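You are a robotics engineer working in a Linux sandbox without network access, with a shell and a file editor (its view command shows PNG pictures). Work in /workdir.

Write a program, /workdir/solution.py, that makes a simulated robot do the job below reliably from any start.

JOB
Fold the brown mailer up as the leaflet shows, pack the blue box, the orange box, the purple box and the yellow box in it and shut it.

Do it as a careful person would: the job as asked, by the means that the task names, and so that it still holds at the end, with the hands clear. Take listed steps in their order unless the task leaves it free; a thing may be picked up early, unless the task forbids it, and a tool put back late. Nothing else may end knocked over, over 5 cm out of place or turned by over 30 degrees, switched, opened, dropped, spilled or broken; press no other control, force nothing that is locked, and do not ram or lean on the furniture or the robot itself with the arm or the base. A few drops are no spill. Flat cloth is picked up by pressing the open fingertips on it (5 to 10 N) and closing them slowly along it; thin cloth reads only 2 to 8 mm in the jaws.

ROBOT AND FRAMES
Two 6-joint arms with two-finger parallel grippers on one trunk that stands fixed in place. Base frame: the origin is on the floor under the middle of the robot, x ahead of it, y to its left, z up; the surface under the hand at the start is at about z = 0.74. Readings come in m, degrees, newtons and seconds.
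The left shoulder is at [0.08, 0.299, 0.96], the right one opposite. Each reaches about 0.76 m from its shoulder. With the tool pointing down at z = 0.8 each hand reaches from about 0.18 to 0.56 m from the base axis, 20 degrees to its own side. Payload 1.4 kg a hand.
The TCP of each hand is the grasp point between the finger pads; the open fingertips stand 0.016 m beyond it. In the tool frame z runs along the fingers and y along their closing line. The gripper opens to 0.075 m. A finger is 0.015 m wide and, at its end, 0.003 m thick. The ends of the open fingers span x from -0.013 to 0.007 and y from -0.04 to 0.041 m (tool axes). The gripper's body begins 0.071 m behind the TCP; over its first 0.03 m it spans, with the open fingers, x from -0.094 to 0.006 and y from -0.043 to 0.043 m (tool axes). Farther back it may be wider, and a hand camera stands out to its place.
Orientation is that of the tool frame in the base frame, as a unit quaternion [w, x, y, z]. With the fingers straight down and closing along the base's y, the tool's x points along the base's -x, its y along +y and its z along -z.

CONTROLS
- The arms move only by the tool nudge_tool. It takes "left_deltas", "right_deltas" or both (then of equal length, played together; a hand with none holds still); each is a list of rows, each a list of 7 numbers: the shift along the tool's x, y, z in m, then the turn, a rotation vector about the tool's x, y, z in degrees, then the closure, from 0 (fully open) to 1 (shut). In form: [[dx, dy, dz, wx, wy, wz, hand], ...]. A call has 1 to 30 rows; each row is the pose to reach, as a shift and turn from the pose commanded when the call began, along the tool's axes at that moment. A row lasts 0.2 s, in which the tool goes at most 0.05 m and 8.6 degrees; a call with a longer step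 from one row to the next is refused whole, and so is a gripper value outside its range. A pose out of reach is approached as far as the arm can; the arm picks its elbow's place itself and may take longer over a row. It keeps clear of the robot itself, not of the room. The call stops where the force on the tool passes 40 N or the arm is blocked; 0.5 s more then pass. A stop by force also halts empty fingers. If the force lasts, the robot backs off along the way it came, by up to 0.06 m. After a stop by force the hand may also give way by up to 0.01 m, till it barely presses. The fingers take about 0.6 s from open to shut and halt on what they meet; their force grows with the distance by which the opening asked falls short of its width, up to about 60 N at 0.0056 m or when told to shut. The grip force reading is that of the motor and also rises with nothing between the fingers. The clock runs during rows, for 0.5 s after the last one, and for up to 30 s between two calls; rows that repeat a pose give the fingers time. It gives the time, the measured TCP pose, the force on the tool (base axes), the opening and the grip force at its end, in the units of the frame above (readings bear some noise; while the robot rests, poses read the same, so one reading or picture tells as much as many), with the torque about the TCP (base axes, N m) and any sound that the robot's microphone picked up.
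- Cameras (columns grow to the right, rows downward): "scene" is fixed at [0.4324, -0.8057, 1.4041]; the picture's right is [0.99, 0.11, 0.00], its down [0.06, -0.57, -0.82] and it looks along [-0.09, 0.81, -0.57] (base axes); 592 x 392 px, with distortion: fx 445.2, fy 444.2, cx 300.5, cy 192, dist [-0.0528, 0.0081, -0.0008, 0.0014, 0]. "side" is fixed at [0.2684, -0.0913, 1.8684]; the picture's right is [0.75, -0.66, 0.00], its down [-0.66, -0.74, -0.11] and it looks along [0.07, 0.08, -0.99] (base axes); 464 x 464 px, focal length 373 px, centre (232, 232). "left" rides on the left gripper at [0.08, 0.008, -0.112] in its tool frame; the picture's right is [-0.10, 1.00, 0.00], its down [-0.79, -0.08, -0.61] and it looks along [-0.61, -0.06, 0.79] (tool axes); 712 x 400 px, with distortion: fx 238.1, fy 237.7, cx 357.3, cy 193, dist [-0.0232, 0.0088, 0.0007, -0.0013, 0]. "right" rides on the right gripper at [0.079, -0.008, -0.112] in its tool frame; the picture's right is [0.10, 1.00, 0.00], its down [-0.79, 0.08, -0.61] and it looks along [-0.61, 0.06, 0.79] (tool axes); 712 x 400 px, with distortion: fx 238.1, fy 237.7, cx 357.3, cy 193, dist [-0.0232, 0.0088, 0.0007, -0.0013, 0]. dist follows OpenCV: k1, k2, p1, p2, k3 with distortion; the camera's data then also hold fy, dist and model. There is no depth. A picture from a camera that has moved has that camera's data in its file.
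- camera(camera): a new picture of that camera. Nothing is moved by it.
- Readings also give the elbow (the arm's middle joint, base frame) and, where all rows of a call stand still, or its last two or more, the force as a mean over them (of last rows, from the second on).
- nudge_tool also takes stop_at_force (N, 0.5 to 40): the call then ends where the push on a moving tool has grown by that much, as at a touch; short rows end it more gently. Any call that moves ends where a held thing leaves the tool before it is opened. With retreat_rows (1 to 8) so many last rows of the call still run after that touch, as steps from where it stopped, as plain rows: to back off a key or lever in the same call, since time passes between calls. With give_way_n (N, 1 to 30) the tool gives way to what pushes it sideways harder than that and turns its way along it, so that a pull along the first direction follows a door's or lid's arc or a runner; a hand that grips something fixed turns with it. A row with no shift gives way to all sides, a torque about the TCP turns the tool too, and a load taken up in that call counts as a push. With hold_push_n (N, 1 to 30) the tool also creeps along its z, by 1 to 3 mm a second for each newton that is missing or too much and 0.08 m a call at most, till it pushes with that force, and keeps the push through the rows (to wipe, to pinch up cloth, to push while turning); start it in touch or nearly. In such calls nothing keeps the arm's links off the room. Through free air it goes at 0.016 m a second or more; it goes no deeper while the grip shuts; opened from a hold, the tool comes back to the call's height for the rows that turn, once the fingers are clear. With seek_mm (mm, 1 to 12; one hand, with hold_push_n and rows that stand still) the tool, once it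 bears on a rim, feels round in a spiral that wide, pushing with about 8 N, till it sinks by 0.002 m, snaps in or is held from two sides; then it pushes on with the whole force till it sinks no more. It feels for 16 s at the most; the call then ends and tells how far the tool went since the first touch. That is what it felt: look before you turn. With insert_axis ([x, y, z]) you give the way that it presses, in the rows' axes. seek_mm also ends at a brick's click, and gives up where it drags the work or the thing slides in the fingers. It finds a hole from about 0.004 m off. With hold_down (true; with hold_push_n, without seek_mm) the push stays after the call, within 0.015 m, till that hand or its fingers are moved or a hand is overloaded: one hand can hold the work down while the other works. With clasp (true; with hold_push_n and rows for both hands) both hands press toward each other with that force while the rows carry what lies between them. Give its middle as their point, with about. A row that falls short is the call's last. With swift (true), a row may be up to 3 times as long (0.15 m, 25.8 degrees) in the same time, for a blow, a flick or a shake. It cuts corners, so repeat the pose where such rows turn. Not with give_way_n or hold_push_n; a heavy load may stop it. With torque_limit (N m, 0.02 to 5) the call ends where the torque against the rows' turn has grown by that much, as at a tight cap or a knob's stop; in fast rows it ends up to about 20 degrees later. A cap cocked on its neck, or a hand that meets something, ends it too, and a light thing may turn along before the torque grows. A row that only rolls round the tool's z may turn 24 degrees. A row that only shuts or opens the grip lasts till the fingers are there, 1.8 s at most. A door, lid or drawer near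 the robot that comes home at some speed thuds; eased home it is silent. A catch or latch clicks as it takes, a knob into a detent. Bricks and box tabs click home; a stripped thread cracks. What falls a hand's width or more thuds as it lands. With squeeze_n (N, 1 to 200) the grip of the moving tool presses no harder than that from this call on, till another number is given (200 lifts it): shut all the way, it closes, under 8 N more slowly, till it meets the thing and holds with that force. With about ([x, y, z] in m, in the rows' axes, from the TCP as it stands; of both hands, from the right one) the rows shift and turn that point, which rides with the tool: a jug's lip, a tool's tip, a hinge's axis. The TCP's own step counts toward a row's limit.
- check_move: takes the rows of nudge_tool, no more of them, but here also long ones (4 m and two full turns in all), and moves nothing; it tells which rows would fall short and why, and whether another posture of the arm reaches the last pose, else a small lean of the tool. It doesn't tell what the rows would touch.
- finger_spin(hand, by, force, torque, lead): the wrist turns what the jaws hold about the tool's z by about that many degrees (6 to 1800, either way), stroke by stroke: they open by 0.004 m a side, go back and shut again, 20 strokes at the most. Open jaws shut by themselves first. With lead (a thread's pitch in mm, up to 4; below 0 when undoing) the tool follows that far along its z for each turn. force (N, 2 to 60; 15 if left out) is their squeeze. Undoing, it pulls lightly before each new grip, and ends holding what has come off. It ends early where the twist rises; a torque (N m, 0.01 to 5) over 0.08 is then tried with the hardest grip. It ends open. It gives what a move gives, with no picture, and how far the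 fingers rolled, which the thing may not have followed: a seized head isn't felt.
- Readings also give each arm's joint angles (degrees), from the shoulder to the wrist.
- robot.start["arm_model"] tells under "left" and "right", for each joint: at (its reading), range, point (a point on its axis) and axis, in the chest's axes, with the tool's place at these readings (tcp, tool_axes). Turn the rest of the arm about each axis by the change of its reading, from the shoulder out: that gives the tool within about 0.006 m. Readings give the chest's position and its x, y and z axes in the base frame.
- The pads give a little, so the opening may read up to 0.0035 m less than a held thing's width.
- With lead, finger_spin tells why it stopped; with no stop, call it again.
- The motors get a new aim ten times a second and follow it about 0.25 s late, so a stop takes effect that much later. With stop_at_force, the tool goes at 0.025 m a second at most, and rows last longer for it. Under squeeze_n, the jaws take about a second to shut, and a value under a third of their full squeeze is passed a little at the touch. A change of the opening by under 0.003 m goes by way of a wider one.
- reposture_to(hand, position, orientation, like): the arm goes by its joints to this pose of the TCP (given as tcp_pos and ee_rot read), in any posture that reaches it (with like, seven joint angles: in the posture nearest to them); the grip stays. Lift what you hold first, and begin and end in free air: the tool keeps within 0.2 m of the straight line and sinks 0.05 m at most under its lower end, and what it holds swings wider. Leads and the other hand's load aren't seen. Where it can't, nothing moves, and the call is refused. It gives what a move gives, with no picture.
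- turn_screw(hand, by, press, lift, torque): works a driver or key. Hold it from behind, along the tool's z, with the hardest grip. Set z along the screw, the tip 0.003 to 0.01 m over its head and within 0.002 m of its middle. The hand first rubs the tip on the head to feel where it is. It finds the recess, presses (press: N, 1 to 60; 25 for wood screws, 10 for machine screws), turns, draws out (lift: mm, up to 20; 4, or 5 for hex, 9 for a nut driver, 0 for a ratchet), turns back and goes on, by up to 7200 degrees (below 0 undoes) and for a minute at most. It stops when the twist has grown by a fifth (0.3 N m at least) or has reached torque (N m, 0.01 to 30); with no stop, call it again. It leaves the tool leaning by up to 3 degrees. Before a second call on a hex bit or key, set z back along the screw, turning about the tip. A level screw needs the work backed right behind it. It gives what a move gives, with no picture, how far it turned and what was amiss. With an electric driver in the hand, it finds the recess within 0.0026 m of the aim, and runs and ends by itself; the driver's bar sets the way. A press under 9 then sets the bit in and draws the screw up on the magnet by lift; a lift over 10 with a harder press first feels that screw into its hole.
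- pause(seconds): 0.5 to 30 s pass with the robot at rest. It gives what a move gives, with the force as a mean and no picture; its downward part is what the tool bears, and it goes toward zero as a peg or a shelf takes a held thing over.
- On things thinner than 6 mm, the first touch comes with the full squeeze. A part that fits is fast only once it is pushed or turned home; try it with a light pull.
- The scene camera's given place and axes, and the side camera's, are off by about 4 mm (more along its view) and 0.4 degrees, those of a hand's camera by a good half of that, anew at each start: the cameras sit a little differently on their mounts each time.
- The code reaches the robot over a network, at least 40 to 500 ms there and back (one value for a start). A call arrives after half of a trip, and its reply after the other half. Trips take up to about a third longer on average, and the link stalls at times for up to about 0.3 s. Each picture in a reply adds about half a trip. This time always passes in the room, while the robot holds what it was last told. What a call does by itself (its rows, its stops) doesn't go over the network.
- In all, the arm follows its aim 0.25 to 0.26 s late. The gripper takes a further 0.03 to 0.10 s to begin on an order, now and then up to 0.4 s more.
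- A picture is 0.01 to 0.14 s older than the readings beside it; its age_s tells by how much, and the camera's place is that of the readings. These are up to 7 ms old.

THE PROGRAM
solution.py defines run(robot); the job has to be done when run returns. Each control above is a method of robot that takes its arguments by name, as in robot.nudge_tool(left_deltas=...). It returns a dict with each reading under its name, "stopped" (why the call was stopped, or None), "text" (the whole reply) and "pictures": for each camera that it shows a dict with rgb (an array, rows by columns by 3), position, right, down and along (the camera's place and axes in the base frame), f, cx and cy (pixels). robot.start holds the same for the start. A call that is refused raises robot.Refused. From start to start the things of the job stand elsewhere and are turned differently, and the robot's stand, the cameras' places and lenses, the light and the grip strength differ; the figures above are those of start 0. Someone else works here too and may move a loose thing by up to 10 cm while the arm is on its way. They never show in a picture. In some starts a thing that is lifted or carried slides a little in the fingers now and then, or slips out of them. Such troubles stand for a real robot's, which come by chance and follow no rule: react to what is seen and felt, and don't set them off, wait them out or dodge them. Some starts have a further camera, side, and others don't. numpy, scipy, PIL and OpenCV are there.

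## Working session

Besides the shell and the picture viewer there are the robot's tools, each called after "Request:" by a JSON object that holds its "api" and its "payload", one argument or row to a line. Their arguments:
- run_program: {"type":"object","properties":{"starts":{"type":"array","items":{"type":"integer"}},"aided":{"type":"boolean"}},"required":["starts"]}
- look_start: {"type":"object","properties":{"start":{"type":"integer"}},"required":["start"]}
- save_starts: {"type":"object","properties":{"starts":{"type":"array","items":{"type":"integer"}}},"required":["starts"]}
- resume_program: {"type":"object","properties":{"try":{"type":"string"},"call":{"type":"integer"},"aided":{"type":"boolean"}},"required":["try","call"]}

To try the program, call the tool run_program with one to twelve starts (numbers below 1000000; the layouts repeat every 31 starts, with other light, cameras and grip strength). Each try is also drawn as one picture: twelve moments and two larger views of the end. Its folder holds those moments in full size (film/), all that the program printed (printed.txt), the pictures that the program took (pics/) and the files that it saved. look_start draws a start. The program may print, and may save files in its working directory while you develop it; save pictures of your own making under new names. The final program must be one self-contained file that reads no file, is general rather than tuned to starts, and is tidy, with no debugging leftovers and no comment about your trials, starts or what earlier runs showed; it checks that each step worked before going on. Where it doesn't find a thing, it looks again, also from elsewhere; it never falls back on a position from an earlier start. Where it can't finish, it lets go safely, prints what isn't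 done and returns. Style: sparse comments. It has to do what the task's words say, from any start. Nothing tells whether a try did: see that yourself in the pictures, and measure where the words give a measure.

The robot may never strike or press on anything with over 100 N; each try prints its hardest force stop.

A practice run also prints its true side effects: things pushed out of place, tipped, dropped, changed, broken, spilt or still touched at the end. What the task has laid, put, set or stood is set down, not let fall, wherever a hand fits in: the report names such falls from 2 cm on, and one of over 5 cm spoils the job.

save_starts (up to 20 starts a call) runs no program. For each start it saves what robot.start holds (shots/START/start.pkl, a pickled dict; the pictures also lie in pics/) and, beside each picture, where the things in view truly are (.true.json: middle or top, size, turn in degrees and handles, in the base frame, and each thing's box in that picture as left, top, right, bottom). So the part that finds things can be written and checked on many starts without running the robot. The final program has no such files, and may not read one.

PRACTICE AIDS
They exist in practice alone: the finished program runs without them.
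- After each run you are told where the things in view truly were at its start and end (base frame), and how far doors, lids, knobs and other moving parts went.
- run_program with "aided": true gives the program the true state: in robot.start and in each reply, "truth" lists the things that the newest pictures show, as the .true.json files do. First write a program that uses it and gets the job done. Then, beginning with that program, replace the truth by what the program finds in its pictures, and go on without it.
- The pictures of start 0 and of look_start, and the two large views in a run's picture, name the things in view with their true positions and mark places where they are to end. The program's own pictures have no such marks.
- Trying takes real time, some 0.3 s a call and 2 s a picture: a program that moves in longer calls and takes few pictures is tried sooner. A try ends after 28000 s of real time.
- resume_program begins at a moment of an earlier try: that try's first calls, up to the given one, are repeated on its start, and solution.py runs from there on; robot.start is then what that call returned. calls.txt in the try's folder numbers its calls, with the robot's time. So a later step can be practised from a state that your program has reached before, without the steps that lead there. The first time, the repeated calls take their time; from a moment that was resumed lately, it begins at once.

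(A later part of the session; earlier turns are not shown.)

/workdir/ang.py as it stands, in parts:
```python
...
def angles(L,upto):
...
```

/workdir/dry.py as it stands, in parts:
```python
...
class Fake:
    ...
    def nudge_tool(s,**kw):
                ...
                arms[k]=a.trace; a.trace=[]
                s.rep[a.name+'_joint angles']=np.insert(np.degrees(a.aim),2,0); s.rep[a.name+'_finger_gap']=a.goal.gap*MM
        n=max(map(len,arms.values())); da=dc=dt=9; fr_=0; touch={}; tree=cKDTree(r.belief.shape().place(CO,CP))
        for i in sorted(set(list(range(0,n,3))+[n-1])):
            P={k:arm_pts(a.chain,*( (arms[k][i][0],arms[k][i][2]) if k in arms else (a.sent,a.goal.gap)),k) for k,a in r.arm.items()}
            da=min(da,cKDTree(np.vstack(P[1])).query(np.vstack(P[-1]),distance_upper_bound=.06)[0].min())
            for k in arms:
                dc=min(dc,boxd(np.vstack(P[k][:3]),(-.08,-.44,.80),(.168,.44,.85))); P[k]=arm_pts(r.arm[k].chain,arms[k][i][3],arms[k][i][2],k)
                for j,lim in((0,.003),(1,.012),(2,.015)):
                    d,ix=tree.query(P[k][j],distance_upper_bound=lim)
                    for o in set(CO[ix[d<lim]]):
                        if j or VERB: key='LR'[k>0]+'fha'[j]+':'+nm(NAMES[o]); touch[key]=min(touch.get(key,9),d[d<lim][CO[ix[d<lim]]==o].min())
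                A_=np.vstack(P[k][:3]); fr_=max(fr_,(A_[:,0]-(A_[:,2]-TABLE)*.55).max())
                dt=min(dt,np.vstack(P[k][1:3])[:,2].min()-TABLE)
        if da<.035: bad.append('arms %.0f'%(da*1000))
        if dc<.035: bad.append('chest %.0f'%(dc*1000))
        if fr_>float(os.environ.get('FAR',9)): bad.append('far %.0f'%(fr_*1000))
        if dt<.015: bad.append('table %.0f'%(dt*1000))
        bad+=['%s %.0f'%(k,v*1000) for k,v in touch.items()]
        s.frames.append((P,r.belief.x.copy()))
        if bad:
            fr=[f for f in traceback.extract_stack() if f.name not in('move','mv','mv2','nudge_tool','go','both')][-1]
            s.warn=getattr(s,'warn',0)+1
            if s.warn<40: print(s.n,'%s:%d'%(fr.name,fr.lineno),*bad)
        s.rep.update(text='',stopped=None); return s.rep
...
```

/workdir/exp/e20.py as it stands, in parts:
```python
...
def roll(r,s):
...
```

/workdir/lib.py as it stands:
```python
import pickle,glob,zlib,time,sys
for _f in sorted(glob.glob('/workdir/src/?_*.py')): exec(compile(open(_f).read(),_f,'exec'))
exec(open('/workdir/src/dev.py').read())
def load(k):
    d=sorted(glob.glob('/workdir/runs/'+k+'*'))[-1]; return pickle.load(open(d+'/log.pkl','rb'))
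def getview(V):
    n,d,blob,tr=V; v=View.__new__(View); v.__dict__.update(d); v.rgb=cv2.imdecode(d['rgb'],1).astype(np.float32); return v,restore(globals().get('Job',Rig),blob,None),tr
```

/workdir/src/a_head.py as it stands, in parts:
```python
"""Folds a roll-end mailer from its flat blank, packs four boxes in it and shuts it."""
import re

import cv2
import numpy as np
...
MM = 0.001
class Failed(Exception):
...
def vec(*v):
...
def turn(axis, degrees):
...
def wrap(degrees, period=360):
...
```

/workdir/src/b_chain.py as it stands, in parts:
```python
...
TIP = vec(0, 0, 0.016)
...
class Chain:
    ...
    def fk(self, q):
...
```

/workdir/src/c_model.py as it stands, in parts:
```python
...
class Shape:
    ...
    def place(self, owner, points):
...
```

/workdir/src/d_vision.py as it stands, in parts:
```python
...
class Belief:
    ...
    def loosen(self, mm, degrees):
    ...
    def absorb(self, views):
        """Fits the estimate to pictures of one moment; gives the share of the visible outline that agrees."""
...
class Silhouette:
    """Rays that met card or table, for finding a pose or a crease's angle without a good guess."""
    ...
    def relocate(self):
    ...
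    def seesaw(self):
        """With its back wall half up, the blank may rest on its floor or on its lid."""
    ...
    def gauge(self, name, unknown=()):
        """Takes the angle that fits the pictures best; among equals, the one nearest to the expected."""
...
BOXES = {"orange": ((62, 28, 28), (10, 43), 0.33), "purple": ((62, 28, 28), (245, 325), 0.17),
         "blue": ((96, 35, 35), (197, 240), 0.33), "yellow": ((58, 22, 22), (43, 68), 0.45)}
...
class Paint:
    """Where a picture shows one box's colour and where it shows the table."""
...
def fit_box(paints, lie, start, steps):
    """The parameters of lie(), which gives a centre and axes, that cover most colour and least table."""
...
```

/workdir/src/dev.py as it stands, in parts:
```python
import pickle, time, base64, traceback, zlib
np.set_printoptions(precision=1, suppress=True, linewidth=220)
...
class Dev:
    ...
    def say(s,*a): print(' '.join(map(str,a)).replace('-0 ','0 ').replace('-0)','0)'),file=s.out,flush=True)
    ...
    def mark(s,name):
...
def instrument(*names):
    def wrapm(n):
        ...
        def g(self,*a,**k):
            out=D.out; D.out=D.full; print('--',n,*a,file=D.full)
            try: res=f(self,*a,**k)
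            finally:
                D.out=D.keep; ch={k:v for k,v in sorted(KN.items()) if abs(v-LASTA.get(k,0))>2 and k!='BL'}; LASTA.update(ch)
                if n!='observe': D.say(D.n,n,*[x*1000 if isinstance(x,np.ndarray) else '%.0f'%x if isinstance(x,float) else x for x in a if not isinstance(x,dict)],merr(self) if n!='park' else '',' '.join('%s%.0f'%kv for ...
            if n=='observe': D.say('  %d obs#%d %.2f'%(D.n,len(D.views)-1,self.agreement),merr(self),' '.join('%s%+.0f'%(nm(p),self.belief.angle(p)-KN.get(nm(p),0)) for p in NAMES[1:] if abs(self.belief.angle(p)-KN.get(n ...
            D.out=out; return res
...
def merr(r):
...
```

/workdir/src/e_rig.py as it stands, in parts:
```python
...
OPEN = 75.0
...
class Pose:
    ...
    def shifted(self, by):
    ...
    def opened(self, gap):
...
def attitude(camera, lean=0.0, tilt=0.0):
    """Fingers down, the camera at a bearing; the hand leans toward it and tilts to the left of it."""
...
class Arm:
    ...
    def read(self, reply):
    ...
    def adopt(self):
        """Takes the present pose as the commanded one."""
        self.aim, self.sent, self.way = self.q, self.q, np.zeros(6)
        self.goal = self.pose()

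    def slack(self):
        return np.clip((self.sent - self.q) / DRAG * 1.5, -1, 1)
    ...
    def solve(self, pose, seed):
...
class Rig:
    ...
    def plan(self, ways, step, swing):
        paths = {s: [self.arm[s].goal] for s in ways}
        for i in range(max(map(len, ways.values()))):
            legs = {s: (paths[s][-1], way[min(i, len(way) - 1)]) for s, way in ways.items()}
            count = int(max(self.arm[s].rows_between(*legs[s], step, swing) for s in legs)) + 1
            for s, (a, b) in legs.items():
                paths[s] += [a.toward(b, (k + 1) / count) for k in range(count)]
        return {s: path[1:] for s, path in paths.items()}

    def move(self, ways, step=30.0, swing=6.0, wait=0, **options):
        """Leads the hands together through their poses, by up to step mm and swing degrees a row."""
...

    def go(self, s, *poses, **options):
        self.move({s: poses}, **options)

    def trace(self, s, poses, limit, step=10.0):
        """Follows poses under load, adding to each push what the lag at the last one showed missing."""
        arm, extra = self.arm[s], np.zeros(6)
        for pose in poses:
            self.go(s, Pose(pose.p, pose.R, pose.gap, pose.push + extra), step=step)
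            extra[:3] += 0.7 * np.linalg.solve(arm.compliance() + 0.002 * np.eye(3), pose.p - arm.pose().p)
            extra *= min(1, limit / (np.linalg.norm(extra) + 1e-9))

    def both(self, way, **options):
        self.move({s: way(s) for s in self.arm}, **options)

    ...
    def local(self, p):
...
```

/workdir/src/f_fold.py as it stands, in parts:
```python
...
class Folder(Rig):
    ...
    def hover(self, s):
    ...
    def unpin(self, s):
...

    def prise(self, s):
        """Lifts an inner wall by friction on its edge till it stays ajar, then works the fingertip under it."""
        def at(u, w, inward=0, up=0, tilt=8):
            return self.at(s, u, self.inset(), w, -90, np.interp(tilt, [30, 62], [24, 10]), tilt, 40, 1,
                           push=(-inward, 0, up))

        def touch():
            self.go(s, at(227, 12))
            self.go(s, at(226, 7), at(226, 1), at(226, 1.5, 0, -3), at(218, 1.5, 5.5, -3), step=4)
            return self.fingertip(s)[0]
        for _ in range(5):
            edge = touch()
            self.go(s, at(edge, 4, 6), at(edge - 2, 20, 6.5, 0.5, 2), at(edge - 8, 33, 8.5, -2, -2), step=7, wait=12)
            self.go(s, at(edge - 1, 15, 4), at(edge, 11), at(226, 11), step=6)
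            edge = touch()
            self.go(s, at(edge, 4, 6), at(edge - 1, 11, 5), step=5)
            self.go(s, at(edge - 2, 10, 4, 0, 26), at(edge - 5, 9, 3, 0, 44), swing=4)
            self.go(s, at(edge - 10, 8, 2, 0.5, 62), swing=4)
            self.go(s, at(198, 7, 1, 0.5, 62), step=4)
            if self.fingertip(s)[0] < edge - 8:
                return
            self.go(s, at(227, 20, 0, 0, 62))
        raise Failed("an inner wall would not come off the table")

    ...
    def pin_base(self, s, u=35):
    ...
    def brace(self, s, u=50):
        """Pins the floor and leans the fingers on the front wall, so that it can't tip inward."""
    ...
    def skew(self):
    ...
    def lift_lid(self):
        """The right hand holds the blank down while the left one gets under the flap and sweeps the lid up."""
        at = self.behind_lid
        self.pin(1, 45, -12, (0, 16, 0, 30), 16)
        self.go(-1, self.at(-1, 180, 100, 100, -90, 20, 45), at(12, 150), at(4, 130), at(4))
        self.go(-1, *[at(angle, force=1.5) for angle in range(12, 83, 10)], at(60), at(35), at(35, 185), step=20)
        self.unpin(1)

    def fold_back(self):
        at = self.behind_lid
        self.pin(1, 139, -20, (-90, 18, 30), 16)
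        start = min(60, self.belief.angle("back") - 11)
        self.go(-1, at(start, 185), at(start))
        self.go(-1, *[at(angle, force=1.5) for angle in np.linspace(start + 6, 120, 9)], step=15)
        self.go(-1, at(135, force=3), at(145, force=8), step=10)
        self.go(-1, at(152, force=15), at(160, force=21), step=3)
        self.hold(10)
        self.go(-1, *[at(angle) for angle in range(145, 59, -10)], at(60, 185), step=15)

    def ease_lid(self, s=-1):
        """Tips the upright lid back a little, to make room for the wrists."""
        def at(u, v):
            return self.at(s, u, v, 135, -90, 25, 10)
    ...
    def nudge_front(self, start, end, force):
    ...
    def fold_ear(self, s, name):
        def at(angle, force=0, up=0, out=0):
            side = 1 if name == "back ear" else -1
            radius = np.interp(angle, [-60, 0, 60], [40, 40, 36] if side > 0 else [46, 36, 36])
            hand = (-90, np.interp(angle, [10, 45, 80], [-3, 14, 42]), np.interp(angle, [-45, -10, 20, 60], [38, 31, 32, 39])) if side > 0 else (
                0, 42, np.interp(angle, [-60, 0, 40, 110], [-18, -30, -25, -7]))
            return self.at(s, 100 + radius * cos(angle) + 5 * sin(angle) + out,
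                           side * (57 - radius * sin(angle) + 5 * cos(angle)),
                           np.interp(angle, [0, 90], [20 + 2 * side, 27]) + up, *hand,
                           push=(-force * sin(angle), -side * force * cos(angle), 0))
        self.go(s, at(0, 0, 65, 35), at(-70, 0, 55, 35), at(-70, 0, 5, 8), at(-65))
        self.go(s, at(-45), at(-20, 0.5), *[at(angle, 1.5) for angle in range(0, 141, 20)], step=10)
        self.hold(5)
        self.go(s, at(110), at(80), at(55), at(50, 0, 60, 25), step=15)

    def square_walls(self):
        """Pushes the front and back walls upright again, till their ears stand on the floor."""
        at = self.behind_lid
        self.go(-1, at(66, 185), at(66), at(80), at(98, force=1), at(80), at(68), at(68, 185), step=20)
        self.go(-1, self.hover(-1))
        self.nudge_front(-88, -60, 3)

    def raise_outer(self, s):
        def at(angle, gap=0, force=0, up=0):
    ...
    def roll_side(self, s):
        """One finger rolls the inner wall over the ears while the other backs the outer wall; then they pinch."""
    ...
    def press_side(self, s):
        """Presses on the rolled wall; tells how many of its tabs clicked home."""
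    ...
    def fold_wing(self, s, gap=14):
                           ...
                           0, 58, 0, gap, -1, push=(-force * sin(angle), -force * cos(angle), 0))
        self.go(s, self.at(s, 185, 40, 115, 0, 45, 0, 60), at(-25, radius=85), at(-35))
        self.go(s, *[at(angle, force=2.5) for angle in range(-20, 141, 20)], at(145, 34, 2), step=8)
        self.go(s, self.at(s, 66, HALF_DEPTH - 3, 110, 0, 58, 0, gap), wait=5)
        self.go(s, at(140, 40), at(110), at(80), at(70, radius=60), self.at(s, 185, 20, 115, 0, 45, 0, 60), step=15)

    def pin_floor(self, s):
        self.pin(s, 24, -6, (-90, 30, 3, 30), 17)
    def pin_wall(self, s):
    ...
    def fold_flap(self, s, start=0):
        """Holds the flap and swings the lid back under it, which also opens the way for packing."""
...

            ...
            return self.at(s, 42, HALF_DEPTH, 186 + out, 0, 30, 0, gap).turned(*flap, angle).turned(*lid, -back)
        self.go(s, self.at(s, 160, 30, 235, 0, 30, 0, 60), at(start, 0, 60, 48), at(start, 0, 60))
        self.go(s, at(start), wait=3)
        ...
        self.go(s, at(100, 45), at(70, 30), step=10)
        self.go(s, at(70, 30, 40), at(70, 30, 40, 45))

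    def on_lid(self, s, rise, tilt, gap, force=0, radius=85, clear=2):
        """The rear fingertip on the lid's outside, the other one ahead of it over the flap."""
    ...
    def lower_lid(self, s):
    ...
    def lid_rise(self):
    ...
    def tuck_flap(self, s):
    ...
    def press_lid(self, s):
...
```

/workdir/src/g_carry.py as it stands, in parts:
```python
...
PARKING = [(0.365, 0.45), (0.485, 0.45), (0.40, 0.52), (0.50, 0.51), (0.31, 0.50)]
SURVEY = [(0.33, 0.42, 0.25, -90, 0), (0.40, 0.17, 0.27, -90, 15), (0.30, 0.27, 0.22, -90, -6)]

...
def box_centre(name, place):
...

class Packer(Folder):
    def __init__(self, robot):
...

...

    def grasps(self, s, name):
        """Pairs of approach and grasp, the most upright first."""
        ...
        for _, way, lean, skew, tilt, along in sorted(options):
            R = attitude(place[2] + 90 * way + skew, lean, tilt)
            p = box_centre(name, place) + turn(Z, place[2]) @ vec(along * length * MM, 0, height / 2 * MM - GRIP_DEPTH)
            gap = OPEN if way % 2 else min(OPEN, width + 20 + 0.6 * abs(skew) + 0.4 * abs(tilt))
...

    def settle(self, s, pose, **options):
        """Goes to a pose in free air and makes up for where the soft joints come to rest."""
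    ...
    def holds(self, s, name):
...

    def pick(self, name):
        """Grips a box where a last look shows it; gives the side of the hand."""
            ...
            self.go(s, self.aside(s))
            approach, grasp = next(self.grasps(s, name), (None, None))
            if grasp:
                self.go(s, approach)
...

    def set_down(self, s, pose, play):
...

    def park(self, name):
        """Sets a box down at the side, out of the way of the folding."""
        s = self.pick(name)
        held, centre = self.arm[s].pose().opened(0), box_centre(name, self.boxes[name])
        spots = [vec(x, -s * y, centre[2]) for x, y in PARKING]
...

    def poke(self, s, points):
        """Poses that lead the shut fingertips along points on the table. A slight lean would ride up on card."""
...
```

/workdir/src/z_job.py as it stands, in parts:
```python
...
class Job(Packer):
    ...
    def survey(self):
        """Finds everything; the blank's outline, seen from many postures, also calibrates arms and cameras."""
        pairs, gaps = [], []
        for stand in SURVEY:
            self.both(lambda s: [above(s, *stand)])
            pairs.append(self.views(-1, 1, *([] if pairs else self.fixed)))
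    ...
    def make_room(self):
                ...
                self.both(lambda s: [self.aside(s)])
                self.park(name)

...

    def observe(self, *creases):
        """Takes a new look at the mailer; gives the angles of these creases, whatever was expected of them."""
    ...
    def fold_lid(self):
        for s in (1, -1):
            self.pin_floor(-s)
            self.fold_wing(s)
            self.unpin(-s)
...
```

```bash
cd /workdir; python3 - <<'E'
from lib import *
L=load('086')
for l in L[0]:
    if l[0]==234: print(l[3]['text'][-700:]); print(l[3].keys())
E
sed -i 's/for j,lim in((0,.003),/for j,lim in((0,float(VERB or 3)*MM),/' dry.py; sed -i 's/if s.warn<40:/if s.warn<400:/' dry.py;  F=9 python3 dry.py d1 .39 0 -90 | sed -n '/mark make_h/,$p' | awk '!seen[$2]++' | cut -c1-120; grep -n "def \|self.go\|self.both" src/f_fold.py | sed -n '/fold_ear/,$p' | grep def
```

```text
.5, 0.0, 109.5, 19.7, 61.3, -55.2]
left_elbow: [0.1991, 0.224, 1.185]
right_tcp_pos: [0.4299, -0.0731, 0.7597]
right_ee_rot: [-0.184, 0.695, -0.684, -0.126]
right_contact_force: [0.6, -0.1, 3.8]
right_mean force: [0.85, 0.97, 17.12]
right_wrist_torque: [0.01, -0.02, 0.0]
right_finger_gap: 0.0
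right_finger_force: 40.2
right_joint angles: [28.8, 40.4, 0.0, 103.3, 19.4, 70.1, -59.2]
right_elbow: [0.2278, -0.2079, 1.1611]
left joints allow a turn about the tool's z of: [60.0, -180.0]
chest position: [-0.0002, 0.0001, 0.9598]
chest axes: [[1.0, 0.0, 0.0002], [0.0, 1.0, 0.0], [-0.0002, 0.0, 1.0]]
stopped in row 7 (left hand): the held thing left the tool; the commanded pose is now the measured one
dict_keys(['stopped', 'text', 'time_s', 'left_tcp_pos', 'left_ee_rot', 'left_contact_force', 'left_mean force', 'left_wrist_torque', 'left_finger_gap', 'left_finger_force', 'left_joint angles', 'left_elbow', 'right_tcp_pos', 'right_ee_rot', 'right_contact_force', 'right_mean force', 'right_wrist_torque', 'right_finger_gap', 'right_finger_force', 'right_joint angles', 'right_elbow', "left joints allow a turn about the tool's z of", 'chest position', 'chest axes', 'stopped in row 7 (left hand)', 'truth'])
== mark make_handles
48 take_handles:73 Lf:li 1 Rf:ri 1
51 break_walls:90 Lf:li 1 Rf:ri 1
53 rock:79 Lf:li 7 Rf:ri 7
54 break_walls:93 Lf:li 1 Rf:ri 1
58 pin:23 Rf:base 1
59 pin:24 Rf:base 3
60 lift_lid:128 Lf:lw 1 Lf:L 1 Lf:T 1 Lh:lw 3
61 lift_lid:129 Lf:lw 1 Lf:L 1 Lf:T 1 Lh:lw 8
63 unpin:28 Rf:base 3
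66 pin:22 Rf:ro 9 Rf:ri 4
69 fold_back:136 Lf:T 2
70 fold_back:137 Lf:T 1
72 fold_back:139 LEAD0.84
82 carry:110 Lf:li 5 Rf:ri 6 Lh:lw 4 Rh:rw 4
83 carry:111 Lf:li 0 Lh:lw 4 Rf:ri 1 Rh:rw 4
84 carry:113 Lf:li 0 Rf:ri 1
91 fold_front:162 Lf:F 1
108 brace:101 Lf:base 1 Lf:F 1
109 fold_ear:186 Rf:rbe 2
110 fold_ear:187 Rf:rbe 1 Rh:rw 10 Rh:ri 7
111 fold_ear:189 Rh:ri 7
134 square_walls:194 Lf:lw 1 Lf:L 1 Lf:T 1
138 nudge_front:173 Lf:F 1 Lf:lfe 1
141 obs:3 Rh:T 7
147 raise_outer:203 Lf:li 5
148 raise_outer:204 Lf:li 7
152 roll_side:214 Lf:li 4 Lf:lfe 7 Lf:lbe 8
153 roll_side:217 Lf:lfe 7 Lf:lbe 7
154 roll_side:218 Lf:lfe 2 Lf:lbe 1
155 roll_side:219 Lf:lfe 2 Lf:lbe 1
156 roll_side:220 LEAD0.83 chest 34 Lf:lfe 2 Lf:lbe 1
157 roll_side:221 Lf:lfe 2 Lf:lbe 1
185 fold_wing:239 Rf:rw 2 Rh:rw 11
186 fold_wing:240 Rf:rw 4 Rf:L 4 Rf:T 4 Rh:rw 10
187 fold_wing:241 Rh:rw 12 Rf:rw 5
202 pin_wall:250 Rf:rt 2 Rf:ri 3
203 pin_wall:251 Rf:rt 2 Rf:ri 3
205 fold_flap:260 Lf:T 0
206 fold_flap:261 Lf:T 0 Lf:L 1 Lh:lw 1 Lh:T 1 Lh:L 1
207 fold_flap:263 Lf:L 1 Lf:T 0 Lh:lw 2 Lh:L 1 Lh:T 0
208 fold_flap:264 Lf:L 7 Lf:T 0
215 lower_lid:283 Lh:T 7
216 lower_lid:284 Lf:L 3 Lf:T 1
220 tuck_flap:292 Lf:F 7
221 press_lid:299 Lf:F 4
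225 calls
176:    def fold_ear(self, s, name):
177:        def at(angle, force=0, up=0, out=0):
191:    def square_walls(self):
198:    def raise_outer(self, s):
199:        def at(angle, gap=0, force=0, up=0):
209:    def roll_side(self, s):
211:        def at(u, w, gap=0, tilt=0, out=0, up=0):
224:    def press_side(self, s):
226:        def at(w, force=0):
233:    def fold_wing(self, s, gap=14):
235:        def at(angle, gap=60, force=0, radius=36):
243:    def pin_floor(self, s):
246:    def pin_wall(self, s):
247:        def at(w, down=0, u=100):
253:    def fold_flap(self, s, start=0):
257:        def at(angle, back=0, gap=0, out=0):
266:    def on_lid(self, s, rise, tilt, gap, force=0, radius=85, clear=2):
272:    def on_flap(self, s, rise, bend, tilt, force=0, radius=30, clear=2):
279:    def lower_lid(self, s):
280:        def at(rise, force=0, radius=88, clear=2):
287:    def lid_rise(self):
290:    def tuck_flap(self, s):
296:    def press_lid(self, s):
297:        def at(rise, tilt, gap, force):
```

```bash
cd /workdir; python3 - <<'E'
s=open('src/e_rig.py').read()
s=s.replace('''        self.goal = self.pose()

    def slack''','''        self.goal, self.unsure = self.pose(), True

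    def slack''')
s=s.replace('''    def go(self, s, *poses, **options):''','''    def anchor(self):
        """A stop leaves the commanded poses known only roughly; in free air this sets them anew."""
        for arm in self.arm.values():
            if arm.unsure:
                p, R = arm.chain.fk(arm.sent)[:2]
                arm.read(self.robot.reposture_to(
                    hand=arm.name, position=(p - R @ TIP).tolist(),
                    orientation=np.roll(Rotation.from_matrix(R).as_quat(), 1).tolist(),
                    like=np.degrees(np.insert(arm.sent, 2, 0)).tolist()))
                arm.unsure = False

    def go(self, s, *poses, **options):''')
a=s.index('    def trace('); b=s.index('    def both(')
s=s[:a]+s[b:]
open('src/e_rig.py','w').write(s)

s=open('src/f_fold.py').read()
s=s.replace('''        self.go(s, at(0, 0, 65, 35), at(-70, 0, 55, 35), at(-70, 0, 5, 8), at(-65))
''','''        self.go(s, at(0, 0, 65, 35), at(-80, 0, 55, 38), at(-80, 0, 36, 14), at(-80, 0, 5, 10), at(-65))
''')
s=s.replace('''np.interp(angle, [-60, 0, 60], [40, 40, 36] if side > 0 else [46, 36, 36])''','''np.interp(angle, [-80, -60, 0, 60], [47, 41, 40, 36] if side > 0 else [50, 46, 36, 36])''')
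s=s.replace('''    def prise(self, s):''','''    def let_go(self):
        """Opens the hands a little and takes them up and out to the sides."""
        def way(s):
            pose = self.arm[s].pose()
            pose = pose.opened(min(OPEN, pose.gap + 12))
            u, _, w = self.local(pose.p)
            raised = pose.shifted(np.clip(100 - w, 20, 100) * MM * Z)
            return [pose, pose, raised, raised.shifted(-s * max(0, 190 - s * u) * MM * Y)]
        for _ in range(3):
            with suppress(Failed):
                return self.both(way, step=12, squeeze_n=200)

    def prise(self, s):''')
open('src/f_fold.py','w').write(s)
s=open('src/a_head.py').read()
s=s.replace("import re\n","import re\nfrom contextlib import suppress\n")
open('src/a_head.py','w').write(s)

s=open('src/g_carry.py').read()
s=s.replace('''    def grasps(self, s, name):''','''    def grasps(self, s, name, upright=False):''')
s=s.replace('''            R = attitude(place[2] + 90 * way + skew, lean, tilt)
''','''            if upright and (way % 2 or tilt or abs(lean) > 12):
                continue
            R = attitude(place[2] + 90 * way + skew, lean, tilt)
''')
s=s.replace('''    def pick(self, name):''','''    def pick(self, name):''').replace('''            approach, grasp = next(self.grasps(s, name), (None, None))
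''','''            approach, grasp = next(self.grasps(s, name, True), None) or next(self.grasps(s, name), (None, None))
''')
s=s.replace('''    def park(self, name):
        """Sets a box down at the side, out of the way of the folding."""
        s = self.pick(name)
''','''    def park(self, s, name):
        """Sets a held box down at the side, out of the way of the folding."""
''')
s=s.replace('''    def poke(self, s, points):''','''    def in_hand(self, s, name, guess):
        """Where the hand's camera shows a held box: its middle in the tool's frame, and the hand's lean to it."""
        pose = self.arm[s].pose()

        def lie(x):
            return pose.p + pose.R @ vec(x[0], 0, x[1]), pose.R @ turn(Y, x[2])
        x = fit_box([Paint(*self.views(s), name)], lie, guess, (0.004, 0.004, 5))
        return vec(x[0], 0, x[1]), x[2]

    def lower_in(self, s, name, middle, lean):
        """Lowers a held box into its place in the mailer and lets go, unless it meets something on the way."""
        entry, u, v = SLOTS[name]

        def at(u, v, bottom, tilt=0):
            pose = self.at(s, s * u, v, bottom + BOXES[name][0][2] / 2, 0, lean, tilt)
            return pose.shifted(-pose.R @ middle)
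        tilt = -5 * (v > 0)
        self.go(s, at(s * 200, -15, 74), at(entry, -15, 74), step=18)
        fix = self.settle(s, at(entry, v, 66, tilt), step=10)
        for bottom in (42, 20, 6):
            self.go(s, at(entry, v, bottom, tilt).shifted(fix), step=6)
            if not self.holds(s, name) or self.arm[s].pose().p[2] > at(entry, v, bottom + 7, tilt).p[2]:
                self.go(s, at(entry, v, 74, tilt), at(entry, -15, 74), at(s * 215, -15, 74), step=15)
                return False
        self.go(s, at(u, v, 6, tilt).shifted(fix), at(u, v, 2, tilt).shifted(fix), step=4)
        pose = self.arm[s].goal.opened(self.arm[s].gap + 8)
        self.go(s, pose, wait=2, squeeze_n=200)
        self.go(s, pose.shifted(0.05 * Z), at(u, -15, 70).opened(pose.gap), step=10)
        self.go(s, at(s * 170, -20, 80).opened(pose.gap))
        return True

    def poke(self, s, points):''')
s=s.replace('''SURVEY = [''','''# In the mailer's frame: where across it a box goes down, where it ends, and how far toward the lid.
SLOTS = {"orange": (-38, -38, 23), "purple": (38, 38, 23), "blue": (-29, -29, -20), "yellow": (59, 51, -20)}
SURVEY = [''')
open('src/g_carry.py','w').write(s)

s=open('src/z_job.py').read()
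s=s.replace("self.park(name)","self.park(self.pick(name), name)")
s=s.replace('''        pairs, gaps = [], []
''','''        pairs, gaps = [], []
        self.anchor()
''')
a=s.index('    def observe(')
s=s[:a]+'''    def fit(self, views, *creases):
        """Fits the mailer to pictures; gives the angles of these creases, whatever was expected of them."""
        belief, fits = self.belief, []
        silhouette = Silhouette(views, belief)
        belief.loosen(8, 3)
        x, P = belief.x, belief.P
        for moved in (False, True):
            belief.x, belief.P = x.copy(), P.copy()
            if moved:
                silhouette.relocate()
            silhouette.seesaw()
            for i, name in enumerate(creases):
                silhouette.gauge(name, creases[i + 1:])
            fits.append((belief.absorb(views), moved, belief.x, belief.P))
            if fits[-1][0] > 0.65:
                break
        self.agreement, _, belief.x, belief.P = max(fits)
        return [belief.angle(name) for name in creases]

    def observe(self, *creases):
        views = []
        for stand in (self.lookout, self.hover):
            self.both(lambda s: [self.hover(s), stand(s)])
            views += self.views(-1, 1)
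            self.anchor()
        return self.fit(views, *creases)

    def expect(self, spread, angles):
        for name, angle in angles.items():
            self.belief.expect(name, angle, spread)

    def attempt(self, move, *arguments):
        try:
            move(*arguments)
        except Failed:
            self.let_go()

    def insist(self, creases, fold, *arguments):
        """Repeats a fold till the pictures show it. Each crease has its usual and its least angle."""
        for _ in range(4):
            self.attempt(fold, *arguments)
            self.expect(5, {name: usual for name, (usual, _) in creases.items()})
            self.observe(*[name for name, (_, least) in creases.items() if least])
            short = [name for name, (_, least) in creases.items() if least and self.belief.angle(name) < least]
            if not short:
                return
        raise Failed(f"the crease {short[0]} does not stay folded")

    def place_at(self, x, slack=0.008):
        for _ in range(3):
            at, y, _ = self.belief["pose"]
            if abs(at - x) > slack or abs(y) > 0.025 or abs(self.skew()) > 4:
                self.attempt(self.carry, x)
                self.observe()

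    def make_handles(self):
        for s in (1, -1):
            self.expect(3, {("inner", s): 3})
            self.insist({("top", s): (49, 35)}, self.raise_inner, s)

    def raise_walls(self):
        self.expect(4, {("top", 1): 56, ("top", -1): 56, ("inner", 1): 6, ("inner", -1): 6})
        self.insist({"front": (33, 12), "back": (14, 7)}, self.break_walls)
        self.insist({"back": (31, 24)}, self.lift_lid)
        self.place_at(0.395, 0.015)
        self.insist({"back": (82, 72), ("back ear", 1): (-44, -90), ("back ear", -1): (-44, -90), "lid": (0, None),
                     ("top", 1): (50, None)}, self.fold_back)
        self.expect(4, {("top", 1): 55})
        self.place_at(0.418)
        self.insist({"front": (96, 88), ("front ear", 1): (-44, -90), ("front ear", -1): (-44, -90)}, self.fold_front)

    def tuck_ears(self, s):
        self.brace(-s)
        for name in ("back ear", "front ear"):
            if self.belief.angle((name, s)) < 70:
                self.fold_ear(s, name)
        self.unpin(-s)

    def fold_ears(self):
        for s in (1, -1):
            self.place_at(0.398)
            self.insist({("front ear", s): (86, 70), ("back ear", s): (86, 70), "front": (84, None), "back": (85, None)},
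                        self.tuck_ears, s)
        self.insist({"front": (92, 80), "back": (92, 80)}, self.square_walls)

    def close_side(self, s):
        self.pin_base(-s, 40)
        self.raise_outer(s)
        self.heard = ""
        self.roll_side(s)
        if self.heard.count("click") < 2:
            self.press_side(s)
        self.unpin(-s)

    def roll_sides(self):
        for s in (-1, 1):
            self.expect(1, {("top", s): 82, ("inner", s): 98, ("front ear", s): 90, ("back ear", s): 90})
            self.insist({("outer", s): (90, 80), "front": (91, None), "back": (90, None)}, self.close_side, s)

    def fold_lid(self):
        for s in (1, -1):
            self.insist({("wing", s): (90, 75), "lid": (0, None)}, self.fold_wing, s)
        self.insist({"back": (84, None), "lid": (-20, -90), "flap": (68, 50)}, self.fold_flap, -1)

    def stow(self, name):
        s = self.pick(name)
        held = self.arm[s].pose().opened(0)
        lean = -np.degrees(np.arcsin(held.R[2, 0]))
        if abs(lean) > 18 or abs(held.R[2, 1]) > 0.1 or self.arm[s].gap > BOXES[name][0][1] + 8:
            return self.park(s, name)
        middle = (box_centre(name, self.boxes[name]) - held.p) @ held.R
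        self.go(s, held.shifted(0.045 * Z), self.at(s, 230, -15, self.local(held.p)[2] + 45, 0, lean), step=18)
        if self.holds(s, name):
            self.fit(self.views(-s, *self.fixed))
            if self.lower_in(s, name, *self.in_hand(s, name, vec(middle[0], middle[2], lean))):
                return self.boxes.pop(name)
        if self.holds(s, name):
            self.go(s, held.shifted(0.045 * Z), step=18)
            self.set_down(s, held, 14)
        self.observe()

    def pack(self):
        for name in SLOTS:
            for _ in range(5):
                if name in self.boxes:
                    self.stow(name)
                    self.both(lambda s: [self.hover(s)], squeeze_n=200)
            if name in self.boxes:
                raise Failed(f"the {name} box would not go in")
        self.observe()

    def close_lid(self):
        self.pin_wall(1)
        if self.lid_rise() > 70:
            self.lower_lid(-1)
        self.tuck_flap(-1)
        self.press_lid(-1)
        self.unpin(1)

    def shut(self):
        self.insist({"back": (90, None), "lid": (90, 80), "flap": (89, None)}, self.close_lid)
'''
open('src/z_job.py','w').write(s)

s=open('src/f_fold.py').read()
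s=s.replace('''at(60, 185), step=15)

    def ease_lid''','''at(60, 185), step=15)
        self.ease_lid()
        self.unpin(1)

    def ease_lid''')
s=s.replace('''        at = self.behind_lid
        self.go(-1, at(66, 185)''','''        at = self.behind_lid
        self.pin_base(1)
        self.go(-1, at(66, 185)''').replace('''        self.nudge_front(-88, -60, 3)
''','''        self.nudge_front(-88, -60, 3)
        self.unpin(1)
''')
s=s.replace('''        self.go(s, self.at(s, 185, 40, 115, 0, 45, 0, 60), at(-25''','''        self.pin_floor(-s)
        self.go(s, self.at(s, 185, 40, 115, 0, 45, 0, 60), at(-25''').replace('''self.at(s, 185, 20, 115, 0, 45, 0, 60), step=15)
''','''self.at(s, 185, 20, 115, 0, 45, 0, 60), step=15)
        self.unpin(-s)
''')
s=s.replace('''    def fold_flap(self, s, start=0):''','''    def fold_flap(self, s, start=0):''').replace('''        self.go(s, self.at(s, 160, 30, 235, 0, 30, 0, 60)''','''        self.pin_wall(-s)
        self.go(s, self.at(s, 160, 30, 235, 0, 30, 0, 60)''').replace('''at(70, 30, 40, 45))
''','''at(70, 30, 40, 45))
        self.unpin(-s)
''')
open('src/f_fold.py','w').write(s)
E
cat > exp/d1.py <<'E'
def body(r):
    def obs(*c):
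        for st in(r.lookout,r.hover): r.both(lambda s:[r.hover(s),st(s)])
        return [r.belief.angle(n) for n in c]
    r.observe=obs; r.fit=r.spot=r.views=lambda *a:[]; r.holds=lambda *a:1; r.in_hand=lambda s,n,g:(vec(g[0],0,g[1]),g[2])
    r.boxes={'orange':vec(.365,.45,0),'blue':vec(.485,.45,0),'purple':vec(.365,-.45,30),'yellow':vec(.485,-.45,0)}
    for n in ['make_handles','raise_walls','fold_ears','roll_sides','fold_lid','pack','shut']:
        def rs(s): Job.roll_side(r,s); r.heard='click click'
        r.roll_side=rs; D.warn=0
        getattr(r,n)(); D.mark(n)
E
cat > exp/j3.py <<'E'
STOP="shut"
STAGES=['survey','make_room','square_blank','make_handles','raise_walls','fold_ears','roll_sides','fold_lid','pack','shut']
def body(r):
    instrument('survey','drag','rake','raise_inner','observe','break_walls','lift_lid','fold_back','carry','fold_front','tuck_ears','square_walls','raise_outer','roll_side','press_side','fold_wing','fold_flap','lower_lid','tuck_flap','press_lid')
    def hook(n,post):
        f=getattr(Job,n)
        def g(self,*a):
            res=f(self,*a); print(D.n,n,post(res,*a),file=D.keep,flush=True); return res
        setattr(Job,n,g)
    def tb(name): return vec(D.T[name+' box']['centre'])
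    def inh(res,s,name,g):
        P=r.arm[s].pose(); return '%s seen %s %.0f guess %s true %s'%(name,res[0]*1000,res[1],g*[1000,1000,1],(tb(name)-P.p)@P.R*1000) if D.T else ''
    def low(res,s,name,*a):
        if not D.T: return res
        M=D.T['brown mailer']; return '%s %s yaw %.0f'%(res,(tb(name)-vec(M['centre']))@turn(Z,M['yaw'])*1000,wrap(D.T[name+' box']['yaw']-M['yaw'],180))
    hook('in_hand',inh); hook('lower_in',low); hook('let_go',lambda res:str(sys.exc_info()[1])[:70]); hook('search',lambda res,n:n)
    for n in STAGES[getattr(r,'stage',0):]:
        D.out=D.full; getattr(r,n)(); D.out=D.keep; r.stage=STAGES.index(n)+1; D.mark(n)
        if n==STOP: break
E
sed -i 's/^import pickle, time/import sys, pickle, time/' src/dev.py
python3 - <<'E'
s=open('/workdir/src/dev.py').read()
s=s.replace("""            if n=='observe': D.say('  %d obs#%d %.2f'%(D.n,len(D.views)-1,self.agreement),merr(self),""","""            if n=='observe': D.say('  |%d#%d %.2f'%(D.n,len(D.views)-1,self.agreement),""")
open('/workdir/src/dev.py','w').write(s)
E
cat > all <<'E'
#!/bin/bash
p=${3:+runs/$3}; p=${p:-$(ls -d runs/* | tail -1 | cut -c1-8)}; for d in ${p}*; do echo "### $d"; grep -v '^   pic\|^[0-9]* [LR](\|^== mark' $d/dev.txt | sed -z 's/ *\n  |/ |/g' | tail -${1:-100} | cut -c1-${2:-170}; done; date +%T
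E
python3 dry.py d1 .39 0 -90 | sed -n '/mark raise_w/,$p' | cut -c1-120; python3 build.py j3 086 raise_walls
```

```text
== mark raise_walls
110 fold_ear:201 Rh:rw 10 Rh:ri 6
111 fold_ear:203 Rh:ri 7
118 pin:22 Rh:L 11 Ra:T 12
119 pin:23 Rh:L 10 Ra:T 11
120 pin:24 Rh:L 10 Ra:T 12
123 fold_ear:201 Lh:lw 10 Lh:li 5
124 fold_ear:203 Lh:li 6
141 obs:3 Rh:T 7
== mark fold_ears
143 pin:22 Rh:T 7 Rh:rw 10 Rh:L 9 Ra:T 8
144 pin:23 Rh:rw 11 Rh:L 11 Ra:T 6
145 pin:24 Rh:rw 11 Rh:L 11 Ra:T 6
156 roll_side:236 LEAD0.83 chest 31
159 unpin:28 Rh:rw 11 Rh:L 10 Ra:T 6 Rh:T 8
175 roll_side:236 LEAD0.83 chest 31
== mark roll_sides
183 pin:24 chest 34
185 fold_wing:256 Rh:rw 11
186 fold_wing:257 Rh:rw 10
187 fold_wing:258 Rh:rw 11
193 pin:24 chest 34
195 fold_wing:256 Lh:lw 11
196 fold_wing:257 Lh:lw 10
197 fold_wing:258 Lh:lw 11
206 fold_flap:280 Lh:lw 1 Lh:T 1 Lh:L 1
207 fold_flap:282 Lh:lw 2 Lh:L 1 Lh:T 0
== mark fold_lid
229 pick:127 right LIMIT
230 settle:80 right LIMIT
231 pick:139 right LIMIT
232 pick:140 right LIMIT
233 stow:187 right MISS 92 q[-23.  72. 109.  86.   4. 116.] table -50
234 lower_in:188 right MISS 138 q[ 11.  79.  70.  86.   4. 116.] table -49
235 settle:80 right MISS 142 q[ 10.  85.  53.  86.   4. 116.] table -48
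236 lower_in:191 right MISS 140 q[ 10.  85.  55.  86.   4. 116.] table -63
237 lower_in:191 right MISS 137 q[ 10.  86.  57.  86.   4. 116.] table -85
238 lower_in:191 right MISS 137 q[ 10.  93.  50.  86.   4. 116.] table -99
239 lower_in:195 right MISS 137 q[ 10.  94.  49.  86.   4. 116.] table -103
240 lower_in:197 right MISS 137 q[ 10.  94.  49.  86.   4. 116.] table -103
241 lower_in:198 right MISS 138 q[ 11.  79.  69.  86.   4. 116.] table -95
242 lower_in:199 right MISS 130 q[  7.  76.  79.  86.   4. 116.] table -52
243 pack:202 right MISS 146 q[-16.  71. 102.  86.   4. 116.] table -49
259 pack:202 right MISS 146 q[-16.  71. 102.  86.   4. 116.] table -49
260 pick:124 right MISS 144 q[-22.  70. 107.  86.   4. 116.] table -43
261 pick:127 LONGROW right MISS 181 q[-46.  84.  62.  86.   4. 116.] table -68
262 settle:80 LONGROW
263 pick:139 LONGROW
264 pick:140 LONGROW
269 lower_in:191 Ra:T 9
270 lower_in:191 Ra:T 7
271 lower_in:195 Ra:T 9
272 lower_in:197 Ra:T 9
273 lower_in:198 Ra:T 9
== mark pack
281 lower_lid:303 Lh:T 7
== mark shut
291 calls
runs/086_start20 call 245
```

```bash
cd /workdir; python3 - <<'E'
s=open('src/g_carry.py').read()
s=s.replace('''            if upright and (way % 2 or tilt or abs(lean) > 12):
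                continue
            R = attitude(place[2] + 90 * way + skew, lean, tilt)
''','''            R = attitude(place[2] + 90 * way + skew, lean, tilt)
            if upright and (way % 2 or not suits_packing(s, R)):
                continue
''')
s=s.replace('''class Packer(Folder):''','''def suits_packing(s, R):
    return abs(R[2, 0]) < 0.3 and abs(R[2, 1]) < 0.1 and R[0, 0] + s * R[1, 0] < 0


class Packer(Folder):''')
open('src/g_carry.py','w').write(s)
s=open('src/z_job.py').read()
s=s.replace("if abs(lean) > 18 or abs(held.R[2, 1]) > 0.1 or self","if not suits_packing(s, held.R) or self")
s=s.replace('''            self.place_at(0.398)
''','''            self.place_at(0.402)
''')
open('src/z_job.py','w').write(s)
s=open('src/e_rig.py').read()
s=s.replace('''        return {s: path[1:] for s, path in paths.items()}
''','''        for s, path in paths.items():
            q = self.arm[s].aim
            for pose in path:
                q, miss = self.arm[s].solve(pose, q)
                if miss > 0.025:
                    raise Failed("a pose was out of reach")
        return {s: path[1:] for s, path in paths.items()}
''')
open('src/e_rig.py','w').write(s)
E
echo "Arm.unsure=True" >> src/dev.py
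python3 dry.py d1 .39 0 -90 | sed -n '/mark fold_lid/,$p' | cut -c1-120; python3 build.py j3 086 raise_walls
```

```text
== mark fold_lid
237 lower_in:195 Ra:T 5
238 lower_in:195 Ra:T 1
239 lower_in:199 Ra:T 1
240 lower_in:201 Ra:T 2
241 lower_in:202 Ra:T 2
269 lower_in:195 Ra:T 12
270 lower_in:195 Ra:T 9
271 lower_in:199 Ra:T 9
272 lower_in:201 Ra:T 12
273 lower_in:202 Ra:T 8
== mark pack
281 lower_lid:303 Lh:T 7
== mark shut
291 calls
runs/086_start20 call 245
```

Request:
{"api": "resume_program", "payload": {
  "try": "086_start20",
  "call": 245,
  "aided": true
}}

```text
start 20: the program ran to its end; ended at 1067 s after 179 calls; force stops 0; side effects: none; picture: runs/088_start20/film.png
truly, at the start (base frame, m): brown mailer middle [0.435, -0.082, 0.741], turned -96.0 degrees; blue box middle [0.356, 0.226, 0.757], turned -74.0 degrees; brown mailer inside top [0.439, -0.082, 0.743], turned -96.0 degrees; orange box middle [0.506, 0.41, 0.754], turned -15.0 degrees; purple box middle [0.708, -0.268, 0.754], turned 119.0 degrees; yellow box middle [0.629, -0.376, 0.751], turned 93.0 degrees; brown mailer left front ear middle [0.366, 0.051, 0.741], turned to -0.0 degrees (shut 90.0, open 0.0); brown mailer front wall middle [0.352, -0.073, 0.741], turned to 0.0 degrees (shut 90.0, open 0.0); brown mailer left outer wall middle [0.449, 0.048, 0.741], turned to -0.0 degrees (shut 90.0, open 0.0); brown mailer left wall top middle [0.453, 0.079, 0.741], turned to 0.0 degrees (shut 90.0, open 0.0); brown mailer left inner wall middle [0.456, 0.109, 0.741], turned to 0.0 degrees (shut 90.0, open 0.0); brown mailer right inner wall middle [0.414, -0.273, 0.741], turned to 0.0 degrees (shut 90.0, open 0.0); brown mailer left back ear middle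 [0.531, 0.033, 0.741], turned to 0.0 degrees (shut 90.0, open 0.0); brown mailer right wall top middle [0.417, -0.243, 0.741], turned to 0.0 degrees (shut 90.0, open 0.0); brown mailer right front ear middle [0.339, -0.197, 0.741], turned to -0.0 degrees (shut 90.0, open 0.0); brown mailer back wall middle [0.519, -0.091, 0.741], turned to -0.0 degrees (shut 90.0, open 0.0)
truly, at the end (base frame, m): brown mailer middle [0.427, -0.01, 0.741], turned -105.0 degrees; blue box middle [0.493, 0.441, 0.757], turned 0.0 degrees; brown mailer inside top [0.431, -0.011, 0.743], turned -105.0 degrees; orange box middle [0.377, 0.446, 0.754], turned 1.0 degrees; purple box middle [0.497, -0.47, 0.754], turned 30.0 degrees; yellow box middle [0.366, -0.459, 0.751], turned -1.0 degrees; brown mailer left inner wall middle [0.468, 0.145, 0.786], turned to 49.4 degrees (shut 90.0, open 0.0); brown mailer right inner wall middle [0.383, -0.179, 0.772], turned to 6.3 degrees (shut 90.0, open 0.0); brown mailer right lid wing middle [0.453, -0.133, 0.853], turned to 0.2 degrees (shut 90.0, open 0.0); brown mailer left wall top middle [0.468, 0.144, 0.757], turned to 29.3 degrees (shut 90.0, open 0.0); brown mailer left lid wing middle [0.51, 0.084, 0.853], turned to 0.8 degrees (shut 90.0, open 0.0); brown mailer right wall top middle [0.387, -0.165, 0.745], turned to 57.0 degrees (shut 90.0, open 0.0); brown mailer right front ear middle [0.37, -0.1, 0.769], turned to 87.1 degrees (shut 90.0, open 0.0); brown mailer left front ear middle [0.421, 0.096, 0.769], turned to 86.9 degrees (shut 90.0, open 0.0); brown mailer left outer wall middle [0.46, 0.116, 0.748], turned to 13.8 degrees (shut 90.0, open 0.0); brown mailer right outer wall middle [0.394, -0.137, 0.742], turned to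 0.2 degrees (shut 90.0, open 0.0)
truly, parts that move: brown mailer left front ear turns from 90 (shut) to 0 (open) degrees: -0 at the start, -44.3 to 148.5 on the way, 86.9 at the end; brown mailer front wall turns from 90 (shut) to 0 (open) degrees: 0 at the start, 0 to 96 on the way, 87.7 at the end; brown mailer left outer wall turns from 90 (shut) to 0 (open) degrees: -0 at the start, -0.1 to 90 on the way, 13.8 at the end; brown mailer left wall top turns from 90 (shut) to 0 (open) degrees: 0 at the start, 0 to 92.9 on the way, 29.3 at the end; brown mailer left inner wall turns from 90 (shut) to 0 (open) degrees: 0 at the start, -6.9 to 111.1 on the way, 49.4 at the end; brown mailer right inner wall turns from 90 (shut) to 0 (open) degrees: 0 at the start, 0 to 12.2 on the way, 6.3 at the end; brown mailer left back ear turns from 90 (shut) to 0 (open) degrees: 0 at the start, -44 to 146.9 on the way, 86 at the end; brown mailer right wall top turns from 90 (shut) to 0 (open) degrees: 0 at the start, 0 to 96 on the way, 57 at the end
```

```bash
cd /workdir; ./all 70 140
```

```text
### runs/088_start20
250 carry 0 M(4 5 -1) B83 F96 lbe-44 lfe-44 li8 lt58 rbe-44 rfe-44 ri7 rt58 |258#3 0.77 rt-8
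271 tuck_ears 1 M(3 6 -1) F83 rbe87 rfe87 |277#7 0.76 rt-8
290 tuck_ears -1 M(4 6 -1) lbe86 lfe87 |296#11 0.75 rt-8
306 square_walls M(4 6 -1) B92 F92 |312#15 0.74 rt-8
321 raise_outer -1 M(4 6 0) lo45 lt36
329 roll_side -1 M(4 6 0) li66 lo52
333 press_side -1 M(4 6 0) B89 lo46 |340#19 0.60 lt+44 li+32 rt-7
349 raise_outer -1 M(3 7 0) lbe83 li52 lo15 lt25
357 roll_side -1 M(3 7 0) lbe86 li64 lt38
361 press_side -1 M(4 11 -3) li58 lt26 |368#23 0.64 lt+51 li+40 rt-7
377 raise_outer -1 M(4 5 0) li16 lo45 lt27
385 roll_side -1 M(5 7 0) B92 li56 lt38
389 press_side -1 M(9 23 -11) B90 li47 lo55 lt33 |396#27 0.65 lt+48 li+51 rt-6
405 raise_outer -1 M(5 7 -1) li42 lo18 lt25
413 roll_side -1 M(5 7 -1) li58 lo15 lt69
417 press_side -1 M(4 8 -2) F88 li49 lt30 |424#31 0.65 lt+52 li+49 rt-6
EXC Failed("the crease ('outer', -1) does not stay folded") [('body', 1813), ('roll_sides', 1609), ('insist', 1558)]
07:54:14
```

```bash
cd /workdir; ./fl 0 307 333 130; grep -l "click" runs/*/dev.txt runs/*/full.txt | tail -5
```

```text
307 L(-162 -10 164.0)e(-2 0 -1)F(1 -5 0)g74 R(160 -11 163.4)e(0 -1 -2)F(1 -3 0)g75 
310 L(-185 -25 108.6)e(0 0 -1)F(0 0 1)g50 R(186 -27 109.1)e(1 -2 -1)F(0 0 0)g50 
313 R(41 -4 15.5)e(1 -1 2)F(0 1 1)g30 M(6 9 1 y-1) 
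314 R(39 -5 9.6)e(-1 -2 4)F(1 1 7)g30 
315 R(39 -6 9.3)e(-1 -3 3)F(0 -1 16)g30 
316 L(-175 12 21.4)e(1 1 -1)F(0 0 2)g70 
317 L(-159 6 21.8)e(0 0 0)F(-1 1 1)g2 li11 lo3 lt75
318 L(-106 5 74.5)e(-2 -1 -3)F(-5 0 -2)g2 B91 lbe89 lfe89 li-2 lo85 lt8
320 L(-142 4 58.0)e(1 -2 -3)F(0 -3 0)g2 lbe87 li6 lo45 lt39
321 L(-143 6 108.9)e(0 0 -2)F(0 0 -2)g50 lt36
322 L(-170 4 72.7)e(0 0 -2)F(0 0 1)g50 
323 L(-70 4 42.4)e(-4 0 -3)F(1 2 3)g50 lbe89 li56 lo84 lt74
324 L(-76 1 25.5)e(6 -3 -2)F(-1 -3 2)g28 li76 lo88 lt78
325 L(-95 2 26.3)e(5 -2 -2)F(3 0 -1)g9 li111 lo90 lt69
326 L(-95 2 26.3)e(5 -2 -2)F(2 1 -1)g9 
327 L(-93 2 25.7)e(7 -2 2)F(3 -1 16)g9 
328 L(-95 2 25.7)e(5 -2 8)F(-2 -5 9)g9 
329 L(-84 2 81.5)e(1 -2 -3)F(-1 -1 -2)g30 lbe87 lfe88 li66 lo52 lt38
330 L(-98 0 69.8)e(0 0 2)F(1 1 2)g0 BL89
331 L(-97 -1 58.6)e(1 -1 -1)F(1 2 7)g0 lbe86 li76 lo46 lt47
332 L(-97 -1 57.4)e(1 -1 -3)F(1 2 19)g0 
333 L(-101 -2 81.9)e(-3 -2 -3)F(0 -1 -4)g0 li66 lt38
runs/065_start16/dev.txt
runs/068_start16/dev.txt
runs/077_start14/dev.txt
runs/077_start20/dev.txt
runs/084_start14/dev.txt
```

```bash
cd /workdir; for f in $(grep -l "heard.*click" runs/*/dev.txt runs/*/full.txt | tail -5); do echo "## $f"; grep -B4 -A1 "heard.*click" $f | grep -v pic | cut -c1-130 | tail -14; done
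```

```text
## runs/065_start16/dev.txt
225 L(-97 0 60.4)e(1 0 0)F(0 2 10)g0 
     [89.7, 76.2, 102.9, 89.5, 89.5]
226 L(-97 0 61.4)e(1 0 1)F(-1 1 16)g0 li99 lt80
     [89.6, 80.3, 98.8, 89.5, 89.5]
227 L(-99 -2 60.0)e(-1 -2 0)F(0 0 24)g0  heard: click, click
     [89.6, 80.4, 98.8, 89.5, 89.5]
## runs/068_start16/dev.txt
242 R(70 -1 37.9)e(4 -5 -7)F(-2 1 3)g50 rbe89 rfe90 ri41 ro86 rt87
243 R(80 -2 23.5)e(-2 -6 -5)F(2 0 0)g28 ri55 ro89 rt98
244 R(99 -1 25.2)e(-1 -5 -3)F(-2 1 -1)g8 ri111 rt69
245 R(98 -1 25.2)e(-2 -5 -3)F(-2 1 -1)g9 
246 R(96 -4 14.5)e(-4 -8 -9)F(-4 0 7)g10 ri98 rt82 heard: click, click
     [89.6, 82.2, 98.2] 5.6
```

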